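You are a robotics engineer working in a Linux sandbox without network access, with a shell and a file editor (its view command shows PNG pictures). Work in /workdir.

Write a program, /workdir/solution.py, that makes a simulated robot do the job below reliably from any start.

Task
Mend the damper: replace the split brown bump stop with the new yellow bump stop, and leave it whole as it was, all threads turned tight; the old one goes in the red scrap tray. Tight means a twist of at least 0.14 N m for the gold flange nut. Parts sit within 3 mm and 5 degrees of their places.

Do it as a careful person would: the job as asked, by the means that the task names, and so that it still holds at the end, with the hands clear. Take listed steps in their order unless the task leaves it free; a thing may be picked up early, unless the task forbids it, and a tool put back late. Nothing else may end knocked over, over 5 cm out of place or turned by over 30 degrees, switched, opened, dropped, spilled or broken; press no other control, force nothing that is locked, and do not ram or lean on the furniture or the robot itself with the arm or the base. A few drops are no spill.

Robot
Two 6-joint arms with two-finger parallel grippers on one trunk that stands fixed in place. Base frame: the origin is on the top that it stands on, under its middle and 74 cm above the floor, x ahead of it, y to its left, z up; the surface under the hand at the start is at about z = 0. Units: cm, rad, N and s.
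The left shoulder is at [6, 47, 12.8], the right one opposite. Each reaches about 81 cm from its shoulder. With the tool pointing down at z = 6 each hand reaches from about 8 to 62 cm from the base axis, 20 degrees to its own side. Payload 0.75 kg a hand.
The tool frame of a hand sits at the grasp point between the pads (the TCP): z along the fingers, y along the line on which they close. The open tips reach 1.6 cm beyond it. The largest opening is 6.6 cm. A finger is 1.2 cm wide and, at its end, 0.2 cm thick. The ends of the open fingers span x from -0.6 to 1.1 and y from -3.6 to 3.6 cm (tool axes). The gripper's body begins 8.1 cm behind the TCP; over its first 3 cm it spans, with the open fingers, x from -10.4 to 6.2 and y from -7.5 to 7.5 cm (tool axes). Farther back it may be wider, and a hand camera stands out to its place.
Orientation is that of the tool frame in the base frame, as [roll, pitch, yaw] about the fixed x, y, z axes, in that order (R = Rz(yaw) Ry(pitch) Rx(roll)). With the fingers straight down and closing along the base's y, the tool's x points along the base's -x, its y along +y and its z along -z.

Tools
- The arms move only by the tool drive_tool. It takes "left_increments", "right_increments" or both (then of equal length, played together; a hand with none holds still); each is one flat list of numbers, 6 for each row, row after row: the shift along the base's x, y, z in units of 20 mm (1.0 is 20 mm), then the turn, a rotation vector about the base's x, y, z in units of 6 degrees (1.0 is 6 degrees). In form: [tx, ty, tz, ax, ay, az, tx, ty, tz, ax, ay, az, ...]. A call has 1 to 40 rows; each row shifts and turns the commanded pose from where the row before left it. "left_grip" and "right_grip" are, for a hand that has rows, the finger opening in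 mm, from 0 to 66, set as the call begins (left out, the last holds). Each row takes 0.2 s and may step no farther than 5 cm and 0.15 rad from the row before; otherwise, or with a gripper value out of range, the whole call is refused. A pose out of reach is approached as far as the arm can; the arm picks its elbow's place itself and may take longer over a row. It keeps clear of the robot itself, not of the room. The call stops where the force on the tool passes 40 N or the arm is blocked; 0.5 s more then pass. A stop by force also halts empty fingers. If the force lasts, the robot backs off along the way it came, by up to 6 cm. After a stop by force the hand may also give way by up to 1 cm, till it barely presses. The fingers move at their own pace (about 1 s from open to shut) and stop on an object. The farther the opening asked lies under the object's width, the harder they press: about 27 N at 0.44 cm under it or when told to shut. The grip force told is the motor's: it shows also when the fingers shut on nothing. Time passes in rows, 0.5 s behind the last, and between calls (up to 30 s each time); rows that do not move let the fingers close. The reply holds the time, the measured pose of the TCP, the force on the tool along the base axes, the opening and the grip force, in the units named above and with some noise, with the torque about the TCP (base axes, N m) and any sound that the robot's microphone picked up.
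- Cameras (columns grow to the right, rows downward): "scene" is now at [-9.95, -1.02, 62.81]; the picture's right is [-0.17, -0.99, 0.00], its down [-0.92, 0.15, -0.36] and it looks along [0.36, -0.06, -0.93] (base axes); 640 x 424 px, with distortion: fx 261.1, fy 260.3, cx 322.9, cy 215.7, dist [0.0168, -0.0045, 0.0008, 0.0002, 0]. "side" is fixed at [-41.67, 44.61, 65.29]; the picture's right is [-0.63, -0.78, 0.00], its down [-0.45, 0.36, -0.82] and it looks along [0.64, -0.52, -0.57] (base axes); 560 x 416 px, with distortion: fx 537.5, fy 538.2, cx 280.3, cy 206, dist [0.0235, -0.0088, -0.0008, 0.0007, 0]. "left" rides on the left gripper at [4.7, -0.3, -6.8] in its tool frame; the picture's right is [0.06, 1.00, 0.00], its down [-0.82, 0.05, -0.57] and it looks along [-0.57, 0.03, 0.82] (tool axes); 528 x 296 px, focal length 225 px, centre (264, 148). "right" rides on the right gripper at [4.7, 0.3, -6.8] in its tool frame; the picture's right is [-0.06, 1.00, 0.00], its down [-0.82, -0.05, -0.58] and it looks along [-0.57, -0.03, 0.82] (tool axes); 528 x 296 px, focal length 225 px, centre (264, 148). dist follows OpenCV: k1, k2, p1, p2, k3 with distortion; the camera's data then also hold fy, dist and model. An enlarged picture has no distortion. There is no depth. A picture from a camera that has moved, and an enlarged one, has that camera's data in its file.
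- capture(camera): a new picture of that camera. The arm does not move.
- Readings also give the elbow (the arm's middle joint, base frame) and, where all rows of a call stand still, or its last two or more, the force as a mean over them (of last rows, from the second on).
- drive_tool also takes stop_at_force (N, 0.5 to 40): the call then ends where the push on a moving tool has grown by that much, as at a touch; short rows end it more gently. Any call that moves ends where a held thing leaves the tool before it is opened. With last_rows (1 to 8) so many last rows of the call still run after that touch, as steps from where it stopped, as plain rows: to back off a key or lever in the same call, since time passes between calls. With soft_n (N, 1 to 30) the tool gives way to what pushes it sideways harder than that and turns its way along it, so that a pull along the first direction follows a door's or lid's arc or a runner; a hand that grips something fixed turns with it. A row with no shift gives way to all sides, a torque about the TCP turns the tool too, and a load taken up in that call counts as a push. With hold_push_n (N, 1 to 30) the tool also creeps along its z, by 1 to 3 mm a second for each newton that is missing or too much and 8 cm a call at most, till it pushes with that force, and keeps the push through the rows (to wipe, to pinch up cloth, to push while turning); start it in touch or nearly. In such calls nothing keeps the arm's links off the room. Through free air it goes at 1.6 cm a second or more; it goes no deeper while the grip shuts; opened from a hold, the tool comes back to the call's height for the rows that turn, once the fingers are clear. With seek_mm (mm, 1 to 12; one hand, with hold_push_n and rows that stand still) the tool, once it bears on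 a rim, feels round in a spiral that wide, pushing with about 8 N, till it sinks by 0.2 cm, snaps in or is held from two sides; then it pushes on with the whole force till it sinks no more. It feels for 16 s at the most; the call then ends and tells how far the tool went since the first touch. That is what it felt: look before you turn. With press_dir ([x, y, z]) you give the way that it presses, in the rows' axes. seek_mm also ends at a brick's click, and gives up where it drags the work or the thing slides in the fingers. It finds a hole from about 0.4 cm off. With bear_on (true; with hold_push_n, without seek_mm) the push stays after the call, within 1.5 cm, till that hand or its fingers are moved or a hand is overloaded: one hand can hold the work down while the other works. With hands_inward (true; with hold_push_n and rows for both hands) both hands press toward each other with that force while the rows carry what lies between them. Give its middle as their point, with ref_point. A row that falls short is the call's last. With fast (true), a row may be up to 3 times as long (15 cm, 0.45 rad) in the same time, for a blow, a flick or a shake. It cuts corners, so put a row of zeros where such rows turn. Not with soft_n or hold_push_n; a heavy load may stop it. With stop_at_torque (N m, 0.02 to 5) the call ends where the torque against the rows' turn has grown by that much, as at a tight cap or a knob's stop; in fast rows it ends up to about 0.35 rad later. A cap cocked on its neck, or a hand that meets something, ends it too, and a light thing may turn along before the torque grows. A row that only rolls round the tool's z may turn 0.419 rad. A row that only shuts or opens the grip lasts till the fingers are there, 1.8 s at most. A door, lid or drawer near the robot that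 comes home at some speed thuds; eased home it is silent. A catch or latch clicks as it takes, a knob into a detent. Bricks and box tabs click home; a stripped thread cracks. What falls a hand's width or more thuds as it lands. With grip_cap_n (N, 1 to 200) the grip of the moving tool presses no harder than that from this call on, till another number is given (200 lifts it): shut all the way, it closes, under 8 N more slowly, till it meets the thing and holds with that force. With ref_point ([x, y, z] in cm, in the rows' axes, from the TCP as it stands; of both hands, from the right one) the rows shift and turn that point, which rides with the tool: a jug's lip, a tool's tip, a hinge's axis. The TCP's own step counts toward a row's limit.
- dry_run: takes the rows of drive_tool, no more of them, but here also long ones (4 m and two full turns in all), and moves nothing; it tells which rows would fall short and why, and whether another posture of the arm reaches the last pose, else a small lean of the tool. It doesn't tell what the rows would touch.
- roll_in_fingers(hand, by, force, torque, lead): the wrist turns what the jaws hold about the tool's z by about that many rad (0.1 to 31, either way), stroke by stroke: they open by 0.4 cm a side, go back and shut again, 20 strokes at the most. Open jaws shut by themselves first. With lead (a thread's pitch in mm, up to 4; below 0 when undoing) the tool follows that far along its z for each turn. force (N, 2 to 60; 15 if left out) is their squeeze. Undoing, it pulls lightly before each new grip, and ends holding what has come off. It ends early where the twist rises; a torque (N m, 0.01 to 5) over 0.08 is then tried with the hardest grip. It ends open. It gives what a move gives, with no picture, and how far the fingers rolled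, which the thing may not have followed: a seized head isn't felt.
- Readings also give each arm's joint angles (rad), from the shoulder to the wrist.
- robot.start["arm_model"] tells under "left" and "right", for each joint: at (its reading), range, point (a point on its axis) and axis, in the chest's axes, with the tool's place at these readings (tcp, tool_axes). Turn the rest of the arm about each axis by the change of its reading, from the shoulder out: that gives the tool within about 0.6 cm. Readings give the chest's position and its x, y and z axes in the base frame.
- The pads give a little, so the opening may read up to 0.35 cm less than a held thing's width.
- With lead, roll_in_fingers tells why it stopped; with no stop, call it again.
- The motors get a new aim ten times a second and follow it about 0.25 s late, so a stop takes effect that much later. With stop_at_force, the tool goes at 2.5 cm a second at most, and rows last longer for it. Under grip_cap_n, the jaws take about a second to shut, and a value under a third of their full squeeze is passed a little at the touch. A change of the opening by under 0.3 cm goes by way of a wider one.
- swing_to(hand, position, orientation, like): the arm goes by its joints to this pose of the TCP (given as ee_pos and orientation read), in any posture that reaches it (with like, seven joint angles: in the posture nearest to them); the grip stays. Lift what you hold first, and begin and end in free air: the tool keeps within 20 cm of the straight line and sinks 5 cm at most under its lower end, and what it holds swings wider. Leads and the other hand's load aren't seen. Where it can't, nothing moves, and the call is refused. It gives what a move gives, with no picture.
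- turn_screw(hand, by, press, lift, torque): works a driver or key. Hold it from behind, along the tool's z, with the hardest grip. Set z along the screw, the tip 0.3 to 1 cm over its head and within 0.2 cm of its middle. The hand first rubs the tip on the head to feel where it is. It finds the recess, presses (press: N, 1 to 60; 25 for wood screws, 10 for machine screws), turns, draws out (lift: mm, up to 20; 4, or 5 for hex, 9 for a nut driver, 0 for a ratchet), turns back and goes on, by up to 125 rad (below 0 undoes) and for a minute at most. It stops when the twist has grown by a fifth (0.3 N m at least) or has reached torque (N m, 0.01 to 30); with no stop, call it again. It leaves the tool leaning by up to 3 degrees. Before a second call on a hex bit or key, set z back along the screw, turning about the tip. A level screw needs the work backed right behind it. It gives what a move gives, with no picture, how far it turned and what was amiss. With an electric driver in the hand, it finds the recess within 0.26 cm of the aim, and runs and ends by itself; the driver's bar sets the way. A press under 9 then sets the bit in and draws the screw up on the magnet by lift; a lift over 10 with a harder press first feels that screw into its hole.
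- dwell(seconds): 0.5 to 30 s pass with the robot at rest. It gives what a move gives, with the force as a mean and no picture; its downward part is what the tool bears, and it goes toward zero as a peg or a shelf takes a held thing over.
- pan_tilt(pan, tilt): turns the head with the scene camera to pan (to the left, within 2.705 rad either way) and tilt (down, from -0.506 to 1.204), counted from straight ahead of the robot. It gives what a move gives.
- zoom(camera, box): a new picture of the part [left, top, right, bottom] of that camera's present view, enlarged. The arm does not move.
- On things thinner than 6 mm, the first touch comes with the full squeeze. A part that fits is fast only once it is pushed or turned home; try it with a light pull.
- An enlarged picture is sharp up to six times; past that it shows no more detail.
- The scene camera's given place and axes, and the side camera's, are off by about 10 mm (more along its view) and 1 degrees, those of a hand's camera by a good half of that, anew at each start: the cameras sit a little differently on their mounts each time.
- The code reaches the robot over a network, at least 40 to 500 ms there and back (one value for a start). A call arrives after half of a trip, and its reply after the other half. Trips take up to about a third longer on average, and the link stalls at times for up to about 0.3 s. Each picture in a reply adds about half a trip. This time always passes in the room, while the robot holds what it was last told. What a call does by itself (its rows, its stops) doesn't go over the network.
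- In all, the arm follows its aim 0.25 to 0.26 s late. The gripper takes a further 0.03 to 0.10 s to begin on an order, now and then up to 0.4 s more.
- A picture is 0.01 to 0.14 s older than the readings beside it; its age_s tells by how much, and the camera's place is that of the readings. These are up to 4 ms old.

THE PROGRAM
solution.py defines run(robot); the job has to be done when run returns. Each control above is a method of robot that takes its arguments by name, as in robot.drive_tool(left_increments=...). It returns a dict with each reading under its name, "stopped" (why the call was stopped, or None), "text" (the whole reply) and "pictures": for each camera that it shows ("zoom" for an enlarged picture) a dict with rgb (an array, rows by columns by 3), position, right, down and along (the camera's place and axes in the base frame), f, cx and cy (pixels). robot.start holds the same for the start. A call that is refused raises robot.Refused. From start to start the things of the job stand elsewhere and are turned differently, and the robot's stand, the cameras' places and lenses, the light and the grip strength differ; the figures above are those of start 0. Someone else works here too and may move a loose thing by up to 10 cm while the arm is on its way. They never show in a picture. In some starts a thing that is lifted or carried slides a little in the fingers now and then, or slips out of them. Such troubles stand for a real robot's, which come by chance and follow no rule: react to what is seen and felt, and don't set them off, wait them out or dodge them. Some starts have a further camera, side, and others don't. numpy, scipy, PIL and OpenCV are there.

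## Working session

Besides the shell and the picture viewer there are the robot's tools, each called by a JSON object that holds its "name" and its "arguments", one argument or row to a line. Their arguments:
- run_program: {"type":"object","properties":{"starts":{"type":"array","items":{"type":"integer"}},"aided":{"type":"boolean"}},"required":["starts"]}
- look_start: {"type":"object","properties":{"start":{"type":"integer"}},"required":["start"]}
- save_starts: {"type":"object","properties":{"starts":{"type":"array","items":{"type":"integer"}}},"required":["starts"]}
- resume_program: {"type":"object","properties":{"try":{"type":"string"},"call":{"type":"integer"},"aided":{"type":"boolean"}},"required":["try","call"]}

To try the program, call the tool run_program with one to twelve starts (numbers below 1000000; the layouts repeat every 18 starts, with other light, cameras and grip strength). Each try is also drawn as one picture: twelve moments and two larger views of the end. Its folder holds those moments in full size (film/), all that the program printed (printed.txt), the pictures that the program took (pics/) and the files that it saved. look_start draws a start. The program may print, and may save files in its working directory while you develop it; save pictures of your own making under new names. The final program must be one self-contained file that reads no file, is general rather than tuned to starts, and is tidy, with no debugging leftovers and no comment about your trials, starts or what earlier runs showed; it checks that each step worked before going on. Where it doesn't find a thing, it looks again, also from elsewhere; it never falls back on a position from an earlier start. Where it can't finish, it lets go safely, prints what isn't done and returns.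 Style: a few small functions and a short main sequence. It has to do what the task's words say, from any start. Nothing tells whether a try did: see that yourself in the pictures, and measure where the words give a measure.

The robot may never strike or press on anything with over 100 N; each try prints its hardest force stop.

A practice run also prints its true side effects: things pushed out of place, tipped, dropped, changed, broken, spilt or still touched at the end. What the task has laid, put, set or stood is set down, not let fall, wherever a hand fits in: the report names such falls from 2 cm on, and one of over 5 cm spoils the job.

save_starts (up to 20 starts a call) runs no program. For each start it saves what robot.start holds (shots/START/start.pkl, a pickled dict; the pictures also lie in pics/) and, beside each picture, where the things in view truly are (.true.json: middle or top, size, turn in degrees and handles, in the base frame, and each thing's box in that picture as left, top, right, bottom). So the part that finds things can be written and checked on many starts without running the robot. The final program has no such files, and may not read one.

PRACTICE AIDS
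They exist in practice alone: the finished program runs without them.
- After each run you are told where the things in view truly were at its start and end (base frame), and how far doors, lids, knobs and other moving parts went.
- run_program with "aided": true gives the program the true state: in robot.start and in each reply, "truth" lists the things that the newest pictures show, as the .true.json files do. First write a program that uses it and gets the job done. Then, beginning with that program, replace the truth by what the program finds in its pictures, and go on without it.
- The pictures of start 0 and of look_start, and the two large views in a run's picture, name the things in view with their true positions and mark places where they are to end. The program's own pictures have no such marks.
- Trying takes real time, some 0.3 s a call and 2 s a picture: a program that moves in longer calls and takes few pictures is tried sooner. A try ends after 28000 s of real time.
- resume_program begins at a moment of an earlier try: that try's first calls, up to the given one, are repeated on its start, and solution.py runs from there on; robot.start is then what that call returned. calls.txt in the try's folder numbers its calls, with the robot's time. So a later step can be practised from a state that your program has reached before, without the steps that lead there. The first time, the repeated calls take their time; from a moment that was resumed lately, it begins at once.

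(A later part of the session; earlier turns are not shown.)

{"name": "run_program", "arguments": {
  "starts": [100,101,102,103,104,105,106,107,108,109,110,111],
  "aided": false
}}

```text
start 100: the program ran to its end; ended at 703 s after 426 calls; force stops 0; side effects: none; picture: runs/041_start100/film.png
truly, at the start (base frame, cm): yellow bump stop middle [10.4, -15.0, 2.8], turned 145.0 degrees; top mount middle [23.0, -10.0, 9.2], turned -90.0 degrees; gold flange nut middle [23.0, -10.0, 10.9], turned -90.0 degrees; split brown bump stop middle [23.0, -10.0, 4.6], turned -90.0 degrees; scrap top [24.5, 14.0, 0.4], turned -90.0 degrees; red scrap tray middle [24.5, 14.0, 1.8], turned -90.0 degrees; leaflet middle [48.4, 0.3, 13.3], turned -92.0 degrees
truly, at the end (base frame, cm): yellow bump stop middle [23.0, -10.0, 4.6], turned 125.0 degrees; top mount middle [23.0, -10.0, 9.2], turned -93.0 degrees; gold flange nut middle [23.0, -10.0, 10.9], turned 128.0 degrees; split brown bump stop middle [24.4, 13.6, 3.2], turned -43.0 degrees; scrap top [24.6, 13.9, 0.4], turned -90.0 degrees; red scrap tray middle [24.6, 13.9, 1.8], turned -90.0 degrees; leaflet middle [48.4, 0.3, 13.3], turned -92.0 degrees; carton of spacers middle [55.5, 42.0, 2.1], turned -83.0 degrees

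start 101: the program ran to its end; ended at 853 s after 594 calls; force stops 0; side effects: none; picture: runs/041_start101/film.png
truly, at the start (base frame, cm): yellow bump stop middle [30.7, -11.2, 2.8], turned 124.0 degrees; top mount middle [23.0, 0.0, 9.2], turned -90.0 degrees; gold flange nut middle [23.0, 0.0, 10.9], turned -90.0 degrees; split brown bump stop middle [23.0, 0.0, 4.6], turned -90.0 degrees; scrap top [24.5, 24.0, 0.4], turned -90.0 degrees; leaflet middle [50.3, -4.1, 13.3], turned -93.0 degrees; red scrap tray middle [24.5, 24.0, 1.8], turned -90.0 degrees
truly, at the end (base frame, cm): yellow bump stop middle [23.0, 0.0, 4.6], turned 124.0 degrees; top mount middle [23.0, 0.0, 9.2], turned -90.0 degrees; gold flange nut middle [23.0, 0.0, 10.9], turned -168.0 degrees; split brown bump stop middle [23.8, 23.3, 3.2], turned -99.0 degrees; scrap top [24.5, 23.9, 0.4], turned -90.0 degrees; red scrap tray middle [24.5, 23.9, 1.8], turned -90.0 degrees; leaflet middle [50.3, -4.1, 13.3], turned -93.0 degrees
refit: the mount slipped out of the fingers
screw_on: the nut has slid in the fingers
screw_on: the nut has slid in the fingers

start 102: the program ran to its end; ended at 712 s after 371 calls; force stops 0; side effects: none; picture: runs/041_start102/film.png
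truly, at the start (base frame, cm): yellow bump stop middle [7.2, -14.2, 2.8], turned 28.0 degrees; top mount middle [23.0, -10.0, 9.2], turned -90.0 degrees; gold flange nut middle [23.0, -10.0, 10.9], turned -90.0 degrees; split brown bump stop middle [23.0, -10.0, 4.6], turned -90.0 degrees; scrap top [24.5, 14.0, 0.4], turned -90.0 degrees; leaflet middle [46.3, -10.7, 13.3], turned -98.0 degrees; carton of spacers middle [55.5, 42.0, 2.1], turned -83.0 degrees
truly, at the end (base frame, cm): yellow bump stop middle [23.0, -10.0, 4.6], turned 55.0 degrees; top mount middle [23.0, -10.0, 9.2], turned -90.0 degrees; gold flange nut middle [23.0, -10.0, 10.9], turned 127.0 degrees; split brown bump stop middle [24.2, 13.9, 3.2], turned -49.0 degrees; scrap top [24.6, 13.9, 0.4], turned -90.0 degrees; red scrap tray middle [24.6, 13.9, 1.8], turned -90.0 degrees; leaflet middle [46.3, -10.7, 13.3], turned -98.0 degrees; carton of spacers middle [55.5, 42.0, 2.1], turned -83.0 degrees

start 103: the program ran to its end; ended at 713 s after 447 calls; force stops 0; side effects: none; picture: runs/041_start103/film.png
truly, at the start (base frame, cm): yellow bump stop middle [21.1, -24.4, 2.8], turned 105.0 degrees; top mount middle [18.0, -10.0, 9.2], turned -90.0 degrees; gold flange nut middle [18.0, -10.0, 10.9], turned -90.0 degrees; split brown bump stop middle [18.0, -10.0, 4.6], turned -90.0 degrees; scrap top [19.5, 14.0, 0.4], turned -90.0 degrees; leaflet middle [40.7, -5.1, 13.3], turned -93.0 degrees; red scrap tray middle [19.5, 14.0, 1.8], turned -90.0 degrees
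truly, at the end (base frame, cm): yellow bump stop middle [18.0, -10.0, 4.6], turned 107.0 degrees; top mount middle [18.0, -10.0, 9.2], turned -92.0 degrees; gold flange nut middle [18.0, -10.0, 10.9], turned 133.0 degrees; split brown bump stop middle [19.6, 12.8, 3.2], turned -53.0 degrees; scrap top [19.6, 13.8, 0.4], turned -90.0 degrees; leaflet middle [40.7, -5.1, 13.3], turned -93.0 degrees; red scrap tray middle [19.6, 13.8, 1.8], turned -90.0 degrees; carton of spacers middle [50.5, 42.0, 2.1], turned -83.0 degrees; carton of bushes middle [59.5, 33.0, 1.8], turned -92.0 degrees; carton of gaiters middle [59.0, 44.0, 1.5], turned -87.0 degrees
refit: the right hand does not see the damper
refit: the right hand does not see the damper
refit: the right hand does not see the damper

start 104: the program ran to its end; ended at 1030 s after 552 calls; force stops 0; side effects: none; picture: runs/041_start104/film.png
truly, at the start (base frame, cm): yellow bump stop middle [14.4, -17.4, 2.8], turned 143.0 degrees; top mount middle [13.0, -5.0, 9.2], turned -90.0 degrees; gold flange nut middle [13.0, -5.0, 10.9], turned -90.0 degrees; split brown bump stop middle [13.0, -5.0, 4.6], turned -90.0 degrees; scrap top [14.5, 19.0, 0.4], turned -90.0 degrees; leaflet middle [42.9, 8.1, 13.3], turned -88.0 degrees; red scrap tray middle [14.5, 19.0, 1.8], turned -90.0 degrees; carton of split pins middle [54.0, -47.0, 1.5], turned -94.0 degrees
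truly, at the end (base frame, cm): yellow bump stop middle [13.0, -5.0, 4.6], turned 14.0 degrees; top mount middle [13.0, -5.0, 9.2], turned -91.0 degrees; gold flange nut middle [13.0, -5.0, 10.9], turned 139.0 degrees; split brown bump stop middle [14.6, 18.6, 3.2], turned -93.0 degrees; scrap top [14.5, 19.0, 0.4], turned -90.0 degrees; leaflet middle [42.9, 8.1, 13.3], turned -88.0 degrees; red scrap tray middle [14.5, 19.0, 1.8], turned -90.0 degrees; carton of spacers middle [45.5, 47.0, 2.1], turned -83.0 degrees; carton of bushes middle [54.5, 38.0, 1.8], turned -92.0 degrees; carton of split pins middle [54.0, -47.0, 1.5], turned -94.0 degrees; carton of gaiters middle [54.0, 49.0, 1.5], turned -87.0 degrees
refit: the yellow stop slipped out of the fingers
screw_on: the nut is not where it should be

start 105: the program ran to its end; ended at 610 s after 427 calls; force stops 0; side effects: none; picture: runs/041_start105/film.png
truly, at the start (base frame, cm): yellow bump stop middle [14.0, -19.7, 2.8], turned 118.0 degrees; top mount middle [18.0, 0.0, 9.2], turned -90.0 degrees; gold flange nut middle [18.0, 0.0, 10.9], turned -90.0 degrees; split brown bump stop middle [18.0, 0.0, 4.6], turned -90.0 degrees; scrap top [19.5, 24.0, 0.4], turned -90.0 degrees; leaflet middle [50.7, 8.4, 13.3], turned -100.0 degrees; red scrap tray middle [19.5, 24.0, 1.8], turned -90.0 degrees
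truly, at the end (base frame, cm): yellow bump stop middle [18.0, 0.0, 4.6], turned 115.0 degrees; top mount middle [18.0, 0.0, 9.2], turned -90.0 degrees; gold flange nut middle [18.0, 0.0, 10.9], turned 21.0 degrees; split brown bump stop middle [19.1, 24.6, 3.2], turned -149.0 degrees; scrap top [19.5, 24.0, 0.4], turned -90.0 degrees; red scrap tray middle [19.5, 24.0, 1.8], turned -90.0 degrees; leaflet middle [50.7, 8.4, 13.3], turned -100.0 degrees; carton of spacers middle [50.5, 52.0, 2.1], turned -83.0 degrees; carton of bushes middle [59.5, 43.0, 1.8], turned -92.0 degrees; carton of split pins middle [59.0, -42.0, 1.5], turned -94.0 degrees

start 106: the program ran to its end; ended at 605 s after 405 calls; force stops 0; side effects: none; picture: runs/041_start106/film.png
truly, at the start (base frame, cm): yellow bump stop middle [9.0, -21.0, 2.8], turned -157.0 degrees; top mount middle [23.0, -5.0, 9.2], turned -90.0 degrees; gold flange nut middle [23.0, -5.0, 10.9], turned -90.0 degrees; split brown bump stop middle [23.0, -5.0, 4.6], turned -90.0 degrees; scrap top [24.5, 19.0, 0.4], turned -90.0 degrees; leaflet middle [53.3, -14.6, 13.3], turned -103.0 degrees; red scrap tray middle [24.5, 19.0, 1.8], turned -90.0 degrees
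truly, at the end (base frame, cm): yellow bump stop middle [23.0, -5.0, 4.6], turned -161.0 degrees; top mount middle [23.0, -5.0, 9.2], turned -91.0 degrees; gold flange nut middle [23.0, -5.0, 10.9], turned 130.0 degrees; split brown bump stop middle [23.9, 18.5, 3.2], turned -87.0 degrees; scrap top [24.6, 18.9, 0.4], turned -90.0 degrees; red scrap tray middle [24.6, 18.9, 1.8], turned -90.0 degrees; leaflet middle [53.3, -14.6, 13.3], turned -103.0 degrees; carton of spacers middle [55.5, 47.0, 2.1], turned -83.0 degrees

start 107: the program ran to its end; ended at 598 s after 404 calls; force stops 0; side effects: none; picture: runs/041_start107/film.png
truly, at the start (base frame, cm): yellow bump stop middle [21.6, -18.7, 2.8], turned 91.0 degrees; top mount middle [18.0, -10.0, 9.2], turned -90.0 degrees; gold flange nut middle [18.0, -10.0, 10.9], turned -90.0 degrees; split brown bump stop middle [18.0, -10.0, 4.6], turned -90.0 degrees; scrap top [19.5, 14.0, 0.4], turned -90.0 degrees; red scrap tray middle [19.5, 14.0, 1.8], turned -90.0 degrees; leaflet middle [45.5, -19.3, 13.3], turned -105.0 degrees
truly, at the end (base frame, cm): yellow bump stop middle [18.0, -10.0, 4.6], turned 154.0 degrees; top mount middle [18.0, -10.0, 9.2], turned -90.0 degrees; gold flange nut middle [18.0, -10.0, 10.9], turned 69.0 degrees; split brown bump stop middle [18.8, 13.7, 3.2], turned -20.0 degrees; scrap top [19.6, 13.9, 0.4], turned -90.0 degrees; leaflet middle [45.5, -19.3, 13.3], turned -105.0 degrees; red scrap tray middle [19.6, 13.9, 1.8], turned -90.0 degrees; carton of spacers middle [50.5, 42.0, 2.1], turned -83.0 degrees; carton of bushes middle [59.5, 33.0, 1.8], turned -92.0 degrees

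start 108: the program ran to its end; ended at 755 s after 506 calls; force stops 0; side effects: none; picture: runs/041_start108/film.png
truly, at the start (base frame, cm): yellow bump stop middle [25.5, -19.5, 2.8], turned -28.0 degrees; top mount middle [18.0, 0.0, 9.2], turned -90.0 degrees; gold flange nut middle [18.0, 0.0, 10.9], turned -90.0 degrees; split brown bump stop middle [18.0, 0.0, 4.6], turned -90.0 degrees; scrap top [19.5, 24.0, 0.4], turned -90.0 degrees; leaflet middle [45.5, -11.2, 13.3], turned -74.0 degrees; red scrap tray middle [19.5, 24.0, 1.8], turned -90.0 degrees
truly, at the end (base frame, cm): yellow bump stop middle [18.0, 0.0, 4.6], turned -31.0 degrees; top mount middle [18.0, 0.0, 9.2], turned -91.0 degrees; gold flange nut middle [18.0, 0.0, 10.9], turned 140.0 degrees; split brown bump stop middle [18.3, 24.5, 3.2], turned -138.0 degrees; scrap top [19.5, 24.0, 0.4], turned -90.0 degrees; red scrap tray middle [19.5, 24.0, 1.8], turned -90.0 degrees; leaflet middle [45.5, -11.2, 13.3], turned -74.0 degrees; carton of spacers middle [50.5, 52.0, 2.1], turned -83.0 degrees; carton of bushes middle [59.5, 43.0, 1.8], turned -92.0 degrees; carton of split pins middle [59.0, -42.0, 1.5], turned -94.0 degrees
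screw_on: the nut has slid in the fingers

start 109: the program ran to its end; ended at 568 s after 409 calls; force stops 0; side effects: none; picture: runs/041_start109/film.png
truly, at the start (base frame, cm): yellow bump stop middle [16.5, -20.5, 2.8], turned -179.0 degrees; top mount middle [18.0, -10.0, 9.2], turned -90.0 degrees; gold flange nut middle [18.0, -10.0, 10.9], turned -90.0 degrees; split brown bump stop middle [18.0, -10.0, 4.6], turned -90.0 degrees; scrap top [19.5, 14.0, 0.4], turned -90.0 degrees; leaflet middle [38.6, -1.1, 13.3], turned -89.0 degrees; red scrap tray middle [19.5, 14.0, 1.8], turned -90.0 degrees
truly, at the end (base frame, cm): yellow bump stop middle [18.0, -10.0, 4.6], turned -175.0 degrees; top mount middle [18.0, -10.0, 9.2], turned -90.0 degrees; gold flange nut middle [18.0, -10.0, 10.9], turned 135.0 degrees; split brown bump stop middle [19.3, 13.7, 3.2], turned -44.0 degrees; scrap top [19.5, 14.0, 0.4], turned -90.0 degrees; red scrap tray middle [19.5, 14.0, 1.8], turned -90.0 degrees; leaflet middle [38.6, -1.1, 13.3], turned -89.0 degrees; carton of spacers middle [50.5, 42.0, 2.1], turned -83.0 degrees; carton of bushes middle [59.5, 33.0, 1.8], turned -92.0 degrees

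start 110: the program ran to its end; ended at 579 s after 400 calls; force stops 0; side effects: none; picture: runs/041_start110/film.png
truly, at the start (base frame, cm): yellow bump stop middle [27.3, -6.1, 2.8], turned 126.0 degrees; top mount middle [18.0, -10.0, 9.2], turned -90.0 degrees; gold flange nut middle [18.0, -10.0, 10.9], turned -90.0 degrees; split brown bump stop middle [18.0, -10.0, 4.6], turned -90.0 degrees; scrap top [19.5, 14.0, 0.4], turned -90.0 degrees; leaflet middle [50.0, -8.7, 13.3], turned -88.0 degrees; red scrap tray middle [19.5, 14.0, 1.8], turned -90.0 degrees; carton of bushes middle [59.5, 33.0, 1.8], turned -92.0 degrees; carton of spacers middle [50.5, 42.0, 2.1], turned -83.0 degrees
truly, at the end (base frame, cm): yellow bump stop middle [18.0, -10.0, 4.6], turned 109.0 degrees; top mount middle [18.0, -10.0, 9.2], turned -90.0 degrees; gold flange nut middle [18.0, -10.0, 10.9], turned 72.0 degrees; split brown bump stop middle [18.6, 13.0, 3.2], turned -33.0 degrees; scrap top [19.6, 13.9, 0.4], turned -90.0 degrees; red scrap tray middle [19.6, 13.9, 1.8], turned -90.0 degrees; leaflet middle [50.0, -8.7, 13.3], turned -88.0 degrees; carton of spacers middle [50.5, 42.0, 2.1], turned -83.0 degrees; carton of bushes middle [59.5, 33.0, 1.8], turned -92.0 degrees

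start 111: the program ran to its end; ended at 722 s after 406 calls; force stops 0; side effects: none; picture: runs/041_start111/film.png
truly, at the start (base frame, cm): yellow bump stop middle [3.7, -24.2, 2.8], turned -179.0 degrees; top mount middle [23.0, -5.0, 9.2], turned -90.0 degrees; gold flange nut middle [23.0, -5.0, 10.9], turned -90.0 degrees; split brown bump stop middle [23.0, -5.0, 4.6], turned -90.0 degrees; scrap top [24.5, 19.0, 0.4], turned -90.0 degrees; red scrap tray middle [24.5, 19.0, 1.8], turned -90.0 degrees; leaflet middle [55.7, -0.2, 13.3], turned -83.0 degrees
truly, at the end (base frame, cm): yellow bump stop middle [23.0, -5.0, 4.6], turned -170.0 degrees; top mount middle [23.0, -5.0, 9.2], turned -91.0 degrees; gold flange nut middle [23.0, -5.0, 10.9], turned 127.0 degrees; split brown bump stop middle [24.0, 18.2, 3.2], turned -42.0 degrees; scrap top [24.6, 18.9, 0.4], turned -90.0 degrees; red scrap tray middle [24.6, 18.9, 1.8], turned -90.0 degrees; leaflet middle [55.7, -0.2, 13.3], turned -83.0 degrees; carton of spacers middle [55.5, 47.0, 2.1], turned -83.0 degrees
```

```bash
cd /workdir; cp -r src dev/src_v7; grep -n -B7 "TROUBLE in refit" runs/041_start103/trace.txt | grep -v "NOT TINTED" | cut -c1-140; grep -n -E "> refit|recheck" runs/041_start103/trace.txt | cut -c1-120
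```

```text
209-[270 400s] STOP stopped in row 19 (right hand): it sank and bears again, or is held from two sides; the commanded pose is now  [27.01, 2
210-[270 400s]    press    0.68 z 10.78 [-0.3  0.1 -0.6] [ 0.5  -0.29  8.26  0.09  1.23  0.03]
211-[271 400s]    fit89 <lamb 0.83 [-0.06 -0.02  0.01 -0.07 -0.13  0.  ]
212-[272 403s]    press     0.03 z 10.75 [ 0.9 -4.5  4.2] [ 0.58 -0.25  8.22 -0.14 -0.01 -0.67]
213-[273 403s]    fit90 <lamb 0.82 [-0.    0.    0.   -0.09 -0.14  0.03]
214-[279 411s]    fit91 <lamb 0.51 [ 0.2   0.26 -0.22  0.96  1.   -0.22]
215-[279 411s]    fit92 mount 0.99 [ 0.3  -0.05  0.36  0.62  2.07 -0.36]
216:[279 411s] TROUBLE in refit mount the right hand does not see the damper
131:[183 280s] > refit yellow stop
171:[229 340s] > refit mount
221:[291 429s] TROUBLE in recheck right mount the right hand does not see the damper
226:[302 446s] TROUBLE in recheck right mount the right hand does not see the damper
233:[315 465s]    recheck right mount ['mount', 'yellow stop'] {}
234:[315 465s] > refit mount
```

```bash
cd /workdir && wc -l src/*.py
```

```text
   62 src/a_geometry.py
  119 src/b_shapes.py
  136 src/c_vision.py
  203 src/d_hand.py
   91 src/e_find.py
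  160 src/f_parts.py
  300 src/g_job.py
  231 src/h_mend.py
 1302 total
```

```bash
cd /workdir && sed -n 195,245p runs/041_start103/trace.txt | cut -c1-220
```

```text
[259 373s]    fit83 <lamb 0.82 [-0.08  0.01  0.01 -0.1  -0.15  0.08]
[260 376s]    press     0.06 z 13.87 [-0.5 -1.4  7.2] [ 0.06 -0.02 11.37  0.27 -0.28 -0.1 ]
[261 376s]    fit84 mount 0.93 [-0.05 -0.04 -0.02 -0.37 -0.1  -0.06]
[261 376s]    check_load  True [-0.15 -0.01 -2.41 -0.11  0.24 -0.06]
[262 388s] STOP stopped in row 20 (right hand): it sank and bears again, or is held from two sides; the commanded pose is now  [27.01, 23.27, 27.06] [17.66, -8.91, 12.58]
[262 388s]    press    1.29 z 12.58 [ 0.3 -0.5 -0.8] [ 0.5  -0.3  10.02 -0.03  0.15  0.67]
[263 388s]    fit85 <lamb 0.89 [-0.03 -0.09 -0.01 -0.08 -0.07 -0.03]
[264 390s]    press     0.57 z 12.01 [ 1.4 -2.5  2.8] [ 0.53 -0.19  9.46  0.01 -0.31 -0.39]
[265 390s]    fit86 <lamb 0.85 [-0.04  0.02 -0.01 -0.12 -0.1   0.01]
[266 393s]    press     0.33 z 11.68 [ 2.3 -2.7  4.4] [ 0.56 -0.22  9.13  0.18 -0.5  -0.98]
[267 393s]    fit87 <lamb 0.85 [-0.    0.01  0.02 -0.06 -0.11  0.02]
[268 396s]    press     0.22 z 11.46 [ 5.5 -6.1  6.3] [ 0.54 -0.21  8.9  -0.02 -0.38 -0.72]
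[269 396s]    fit88 mount 0.98 [ 0.   -0.01  0.04  0.12  1.62 -0.2 ]
[269 396s]    check_load  True [-0.14 -0.02 -2.37  0.02  1.85 -0.28]
[270 400s] STOP stopped in row 19 (right hand): it sank and bears again, or is held from two sides; the commanded pose is now  [27.01, 23.27, 27.06] [17.68, -8.89, 10.78]
[270 400s]    press    0.68 z 10.78 [-0.3  0.1 -0.6] [ 0.5  -0.29  8.26  0.09  1.23  0.03]
[271 400s]    fit89 <lamb 0.83 [-0.06 -0.02  0.01 -0.07 -0.13  0.  ]
[272 403s]    press     0.03 z 10.75 [ 0.9 -4.5  4.2] [ 0.58 -0.25  8.22 -0.14 -0.01 -0.67]
[273 403s]    fit90 <lamb 0.82 [-0.    0.    0.   -0.09 -0.14  0.03]
[279 411s]    fit91 <lamb 0.51 [ 0.2   0.26 -0.22  0.96  1.   -0.22]
[279 411s]    fit92 mount 0.99 [ 0.3  -0.05  0.36  0.62  2.07 -0.36]
[279 411s] TROUBLE in refit mount the right hand does not see the damper
[279 411s] > draw_back 
[288 426s]    fit93 mount 0.99 [ 0.74  0.12  0.12  1.42  2.48 -1.56]
[291 429s]    fit94 <lamb 0.52 [ 0.15  0.26  0.05  0.81 -0.05 -0.46]
[291 429s]    fit95 mount 0.99 [ 0.54 -0.1   0.01  0.65  2.41  0.79]
[291 429s] TROUBLE in recheck right mount the right hand does not see the damper
[291 429s] > draw_back 
[299 443s]    fit96 mount 0.98 [ 0.79  0.14  0.13  1.26  2.39 -1.64]
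[302 446s]    fit97 <lamb 0.52 [ 0.12  0.28  0.09  0.98  0.53 -0.64]
[302 446s]    fit98 mount 0.99 [ 0.45 -0.07  0.01  0.54  2.34  1.1 ]
[302 446s] TROUBLE in recheck right mount the right hand does not see the damper
[302 446s] > draw_back 
[311 461s]    fit99 mount 0.99 [ 0.76  0.11  0.13  1.45  2.45 -1.51]
[314 465s]    fit100 <lamb 0.95 [0.07 0.28 0.08 1.51 3.92 0.24]
[315 465s]    fit101 <lamb 0.90 [-0.01 -0.01 -0.07  0.16  0.3  -0.34]
[315 465s]    fit102 mount 0.99 [-0.04  0.03  0.07 -0.   -0.07  0.59]
[315 465s]    inspect right mount 8.0 -1.0
[315 465s]    recheck right mount ['mount', 'yellow stop'] {}
[315 465s] > refit mount
[315 465s] > straighten mount
[315 465s] > screw_on nut
[315 465s] > fetch right nut
[315 465s]    choose_grasp right nut  [   5.01  -17.19    2.25    3.12    1.26 -121.27] 9
[315 465s]    choose_grasp left nut  [   5.34  -16.65    2.11  -28.55  -16.54 -118.69] 1819
[315 465s] > approach right nut
[316 468s]    choose_grasp right nut  [   5.01  -17.19    2.25    3.12    1.26 -121.27] 9
[320 474s]    fit103 nut_s 0.80 [  5.32 -16.92   0.37] h-121 s3
[320 474s]    survey right nut   [  5.32 -16.92   0.37] h-121 s3 {}
[320 474s]    choose_grasp right nut  [   5.24  -16.99    2.42    3.34    0.78 -121.27] 0
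[322 476s]    fit104 nut_s 0.93 [-0.06 -0.07 -0.17  0.45  0.2   0.39]
```

```bash
cd /workdir && cat src/a_geometry.py src/b_shapes.py src/c_vision.py
```

```text
"""Replace the bump stop of a damper: take it apart, scrap the old stop, build it up again."""
from collections import namedtuple
from itertools import product

import cv2
import numpy as np
from scipy.optimize import least_squares
from scipy.spatial.transform import Rotation

# Lengths are in cm. Poses are 4x4 matrices; a part's origin is the middle of its underside.
UP, FLAT = np.array([0.0, 0.0, 1.0]), np.array([1.0, 1.0, 0.0])
inv, norm = np.linalg.inv, np.linalg.norm


def pose(at=(0, 0, 0), turn=(0, 0, 0)):
    out = np.eye(4)
    out[:3, :3], out[:3, 3] = Rotation.from_rotvec(turn).as_matrix(), at
    return out


def spin(degrees):
    return pose(turn=UP * np.radians(degrees))


def tip(degrees):
    return pose(turn=(0, np.radians(degrees), 0))


def rise(height):
    return pose(UP * height)


def carry(frame, points):
    return np.asarray(points) @ frame[:3, :3].T + frame[:3, 3]


def gap(start, goal):
    """Shift and rotation vector, in base axes, that lead from one pose to another."""
    return np.r_[goal[:3, 3] - start[:3, 3], Rotation.from_matrix(goal[:3, :3] @ start[:3, :3].T).as_rotvec()]


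def nudged(frame, step):
    out = pose(turn=step[3:]) @ frame if len(step) > 3 else frame.copy()
    out[:3, 3] = frame[:3, 3] + step[:3]
    return out


def heading(frame):
    return np.degrees(np.arctan2(frame[1, 0], frame[0, 0]))


def slant(frame, up=UP):
    return np.degrees(np.arccos(np.clip(frame[:3, 2] @ up, -1, 1)))


def unit(vector):
    return vector / norm(vector)


def wrap(angle, period):
    return (angle + period / 2) % period - period / 2


# ---------------------------------------------------------------- shapes
# A shape is a function of the eye's place. It gives convex layers, the nearest first, each as
# (edge lines, body points); a layer's body hides the edges of the layers after it.

TRAY_SIZE, TRAY_RIM, TRAY_FLOOR = (13.0, 17.0), 3.5, 0.4
ROD_TIP = 11.5


def ring(radius, z, middle=(0, 0), start=0, end=360, count=36):
    a = np.radians(np.linspace(start, end, count + 1))
    return np.c_[middle[0] + radius * np.cos(a), middle[1] + radius * np.sin(a), np.full(len(a), z)]


def line(a, b, count=10):
    return np.linspace(a, b, count + 1)


def polygon(corners, count):
    return [line(a, b, count) for a, b in zip(corners, corners[1:])]


def rectangle(size, z):
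    return np.array([(x * size[0] / 2, y * size[1] / 2, z) for x, y in ((1, 1), (1, -1), (-1, -1), (-1, 1), (1, 1))])


def turned(*profile):
    """The body of a round thing, from (radius, z) pairs."""
    return np.vstack([ring(radius, z, count=48) for radius, z in profile])


def outline(body, eye, count=48):
    """The silhouette of a convex body, as a line that lies on it."""
    sight = body.mean(axis=0) - eye
    axes = np.linalg.svd(sight[None])[2][1:]
    flat = (body - eye) @ axes.T / ((body - eye) @ sight)[:, None] * 1000
    order = cv2.convexHull(flat.astype(np.float32), returnPoints=False)[:, 0]
    order = np.r_[order, order[0]]
    along = np.r_[0, np.cumsum(norm(np.diff(flat[order], axis=0), axis=1))]
    return np.array([np.interp(np.linspace(0, along[-1], count + 1), along, c) for c in body[order].T]).T


def silhouettes(eye, solids, top, bottom):
    """Layers for convex bodies that lie on one another, the topmost first, with rings on the two end faces."""
    layers = [([outline(solid, eye, 72)], solid) for solid in solids]
    if eye[2] < 0:
        return [(bottom, bottom[0])] * int(eye[2] < -2) + layers[::-1]
    return [(top, top[0])] * int(eye[2] > top[0][0, 2] + 2) + layers


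def nut_shape(eye):
    face, chamfer, bore = ring(0.86, 1.1, count=6), ring(0.98, 1.01, count=6), ring(0.445, 1.1, count=24)
    hexagon = np.r_[face, chamfer, ring(0.98, 0.2, count=6)]
    flange = turned((1.04, 0), (1.1, 0.06), (1.1, 0.14), (1.04, 0.2))
    if eye[2] < 0.5 * norm(eye[:2]):
        return silhouettes(eye, [hexagon, flange], [bore], [bore * FLAT])
    return [(polygon(face, 6) + polygon(chamfer, 6) + [bore], hexagon), ([outline(flange, eye)], flange)]


def mount_shape(eye):
    angle = np.degrees(np.arcsin(1.5 / 4.5))
    ends = [ring(1.09, 0.8, (0, y), a + angle, a + 180 - angle, 14) for y, a in ((4.5, 0), (-4.5, 180))]
    waist = ring(2.59, 0.8, start=-angle, end=angle, count=1)
    sides = [line(waist[1] * [sx, sy, 1], ends[0][0] * [sx, sy, 1]) for sx in (1, -1) for sy in (1, -1)]
    holes = [ring(0.455, 0.8, (0, y), count=18) for y in (4.5, -4.5)]
    rim, boss, rubber = np.vstack(ends + sides), turned((2.4, 2.2), (2.4, 0.8)), ring(1.79, 2.2, count=60)
    flange = np.r_[rim, rim * FLAT]
    if eye[2] < 0.5 * norm(eye[:2]):
        underside = [ring(1.47, 0), ring(1.02, 0)] + [hole * FLAT for hole in holes]
        return silhouettes(eye, [boss, flange], [rubber], underside)
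    return [([rubber, ring(2.39, 2.2, count=48)], boss), (ends + sides + holes, flange)]


def stop_shape(eye):
    lobes = [turned((2.1, 5.5), (2.3, 5.3), (2.3, 3.9), (1.8, 3.2)),
             turned((1.7, 3.0), (2.06, 2.4), (2.06, 2.2), (1.5, 1.7)),
             turned((1.4, 1.6), (1.77, 1.05), (1.77, 0.3), (1.4, 0.0))]
    return silhouettes(eye, lobes, [ring(0.75, 5.42)], [ring(0.75, 0.08)])


def rod_shape(low):
    """What shows of the rod above the height `low`."""
    thread, shaft = turned((0.38, ROD_TIP), (0.5, ROD_TIP - 0.15), (0.5, max(low, 8))), turned((0.7, 8), (0.7, low))
    solids = [solid for solid, top in ((thread, ROD_TIP), (shaft, 8)) if low < top - 0.5]
    return lambda eye: [([outline(solid, eye, 32)], solid) for solid in solids]


def foot_shape(eye):
    corners = rectangle((6.8, 9.2), 0.8)
    sockets = [ring(0.27, 1.2, bolt, count=10) for bolt in rectangle((4.4, 7.0), 0)[:4]]
    return [([ring(2.15, 1.7)], turned((2.15, 1.7), (2.1, 1.2))), (polygon(corners, 24) + sockets, corners)]


def finger_shape(opening):
    """The ends of the two fingers, in the tool frame."""
    layers = []
    for side in (1, -1):
        y = side * opening / 2
        near, far, back = np.array([(0.77, y, 1.6), (-0.2, y, 1.6), (0.77, y + 0.22 * side, 1.6)])
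        inner, outer = np.array([-0.37, 0.102 * side, -1]), np.array([0.181, 0.475 * side, -1])
        layers.append(([line(near, far, 10), line(far, far + 3 * inner, 20), line(back, back + 2.5 * outer, 16)],
                       np.array([near, far, back, far + 4 * inner, back + 4 * outer])))
    return lambda eye: layers


def stack(*parts):
    """One shape of several (shape, pose) pairs, the topmost first."""
    return lambda eye: [([carry(at, edge) for edge in edges], carry(at, body))
                        for shape, at in parts for edges, body in shape(carry(inv(at), eye))]


def blank(shape):
    """A shape that only hides what is behind it."""
    return lambda eye: [([], body) for _, body in shape(eye)]


def bodies(shape, at):
    return [carry(at, body) for _, body in shape(np.array([5.0, 0.0, 30.0]))]


# ---------------------------------------------------------------- seeing

SURE = 0.6      # the share of a shape's edges that a picture has to bear out


class View:
    """A picture and its camera."""

    def __init__(self, picture, correction=np.eye(4)):
        self.rgb = picture["rgb"]
        self.hidden = np.zeros(self.rgb.shape[:2], bool)
        camera = pose(picture["position"])
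        camera[:3, :3] = Rotation.from_matrix(np.c_[picture["right"], picture["down"], picture["along"]]).as_matrix()
        self.camera = camera @ correction
        self.eye = self.camera[:3, 3]
        self.focal = np.array([picture["f"], picture.get("fy", picture["f"])])
        self.middle = np.array([picture["cx"], picture["cy"]]) - 0.5
        self.size = np.array(self.rgb.shape[1::-1])
        self.tone = np.sqrt(self.rgb.astype(np.float32) / max(np.percentile(self.rgb, 90), 1.0)).astype(np.float32)

    def pixel(self, points):
        local = carry(inv(self.camera), points)
        return local[..., :2] / np.maximum(local[..., 2:], 0.1) * self.focal + self.middle

    def shows(self, point):
        return np.all(np.abs(self.pixel(point) - self.size / 2) < self.size / 2)

    def ray(self, pixel):
        return self.camera[:3, :3] @ np.r_[(np.asarray(pixel) - self.middle) / self.focal, 1]

    def on_level(self, pixel, z):
        ray = self.ray(pixel)
        return self.eye + ray * (z - self.eye[2]) / ray[2]

    def covers(self, body):
        mask = np.zeros(self.size[::-1], np.uint8)
        cv2.fillConvexPoly(mask, cv2.convexHull(np.round(self.pixel(body)).astype(np.int32)), 1)
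        return cv2.dilate(mask, np.ones((5, 5))) > 0

    def without(self, things):
        """From now on, disregard what these convex bodies (base frame) cover."""
        for body in things:
            self.hidden |= self.covers(body)
        return self

    def edges(self, shape, at):
        """The shape's edge points that are in sight, with their pixels and normals in the picture."""
        hidden, points, ways = self.hidden.copy(), [np.zeros((0, 3))], [np.zeros((0, 2))]
        for lines, body in shape(carry(inv(at), self.eye)):
            for edge in lines:
                ends = self.pixel(carry(at, edge))
                uv = np.round((ends[1:] + ends[:-1]) / 2).astype(int)
                seen = np.all((uv > 2) & (uv < self.size - 3), axis=1)
                seen[seen] = ~hidden[uv[seen, 1], uv[seen, 0]]
                points.append(((edge[1:] + edge[:-1]) / 2)[seen])
                ways.append(np.diff(ends, axis=0)[seen])
            hidden |= self.covers(carry(at, body))
        points, ways = np.vstack(points), np.vstack(ways)
        return points, self.pixel(carry(at, points)), ways[:, ::-1] * [1, -1] / (norm(ways, axis=1)[:, None] + 1e-9)


def edge_maps(view):
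    """For eight directions, how clearly an edge with that normal lies near each pixel (0 to 1)."""
    tone = cv2.GaussianBlur(view.tone, (0, 0), 1.3)
    gx, gy = (cv2.Sobel(tone, -1, *d) / 8 for d in ((1, 0), (0, 1)))
    across = [norm(gx * np.cos(a) + gy * np.sin(a), axis=2) for a in np.arange(8) * np.pi / 8]
    clear = [np.clip((across[k] - 1.5 * across[k - 4]) / 0.04, 0, 1).astype(np.float32) for k in range(8)]
    return np.array([cv2.blur(cv2.dilate(c, np.ones((3, 3))), (3, 3)) for c in clear])


def match(view, shape, guesses, reach):
    """Slide each guessed pose across the picture by up to `reach` cm; gives the best one."""
    maps, best = edge_maps(view), (-1, guesses[0])
    for at in guesses:
        points, uv, normals = view.edges(shape, at)
        if len(points) < 20:
            continue
        depth = carry(inv(view.camera) @ at, points)[:, 2].mean()
        steps = np.arange(-(reach * view.focal[0] / depth // 2), reach * view.focal[0] / depth / 2 + 1).astype(int) * 2
        way = np.round(np.arctan2(normals[:, 1], normals[:, 0]) * 8 / np.pi).astype(int) % 8
        u, v = (np.clip(np.round(uv[:, k, None]).astype(int) + steps, 0, view.size[k] - 1) for k in (0, 1))
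        score = maps[way[:, None, None], v[:, :, None], u[:, None, :]].mean(axis=0)
        score -= 0.03 * (steps[:, None] ** 2 + steps ** 2) / max(steps[-1], 1) ** 2     # in doubt, stay put
        row, column = np.unravel_index(score.argmax(), score.shape)
        if score.max() > best[0]:
            best = score.max(), nudged(at, view.camera[:3, :2] @ (steps[[column, row]] * depth / view.focal))
    return best[1]


def refine(view, shape, at, tilt, turn, catch):
    """Draw the shape onto edges within `catch` pixels; `tilt` and `turn` (degrees) say how far it may rotate.

    Gives the pose and the share of the shape's edges that the picture bears out."""
    tone, first, support = cv2.GaussianBlur(view.tone, (0, 0), 0.9), at, 0.0
    stiffness = 2 / np.r_[3, 3, 3, np.radians([tilt, tilt, turn])]
    for radius in np.minimum((9, 9, 6, 6, 4, 3, 3), catch):
        points, uv, normals = view.edges(shape, at)
        if len(points) < 20:
            return at, 0.0
        offsets = np.arange(-radius - 0.75, radius + 0.8, 0.25)
        probes = (uv[:, None] + offsets[None, :, None] * normals[:, None]).astype(np.float32)
        profile = cv2.remap(tone, probes, None, cv2.INTER_CUBIC, borderMode=cv2.BORDER_REPLICATE)
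        contrast, offsets = norm(profile[:, 6:] - profile[:, :-6], axis=2), offsets[3:-3]
        peak = np.argmax(contrast * np.exp(-0.7 * (offsets / radius) ** 2), axis=1)
        found, strength = uv + offsets[peak, None] * normals, contrast[np.arange(len(peak)), peak]
        weight = np.clip(strength / 0.08, 0, 1)

        def misfit(step):
            moved = nudged(at, step)
            miss = weight * np.sum((view.pixel(carry(moved, points)) - found) * normals, axis=1)
            soft = miss / np.sqrt(1 + np.abs(miss) / (radius / 8))
            return np.r_[soft, stiffness * gap(np.eye(4), inv(first) @ moved)]

        at = nudged(at, least_squares(misfit, np.zeros(6), method="lm", max_nfev=40).x)
        support = np.mean((np.abs(offsets[peak]) <= 1.25) & (strength > 0.025))
    return at, support


def locate(view, shape, guess, reach, depth=0.0, turns=(0,), tilt=1.0, turn=10.0, catch=9):
    """Pose and support of a shape that is within `reach` across and `depth` along the line of sight."""
    sight = guess[:3, 3] - view.eye
    depths = np.arange(-(depth // (0.04 * norm(sight))), depth / (0.04 * norm(sight)) + 0.01) * 0.04
    leans = np.radians([-3.5, 0, 3.5]) if tilt > 3 else [0]
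    guesses = [nudged(guess, np.r_[sight * d, x, y, 0]) @ spin(a)
               for d in depths for a in turns for x in leans for y in leans]
    start = match(view, shape, guesses, reach)
    return max((refine(view, shape, start, tilt, turn, each) for each in {3, catch}), key=lambda fit: fit[1])


def frame_for(view, point, radius):
    """The box of a picture that shows everything within `radius` of a point."""
    half = radius * view.focal[0] / max(carry(inv(view.camera), point)[2], 1.0) * view.size / view.size[1]
    half = np.clip(half, view.size / 12, view.size / 2)
    middle = np.clip(view.pixel(point), half, view.size - half)
    return [int(round(b)) for b in np.r_[middle - half, middle + half]]
```

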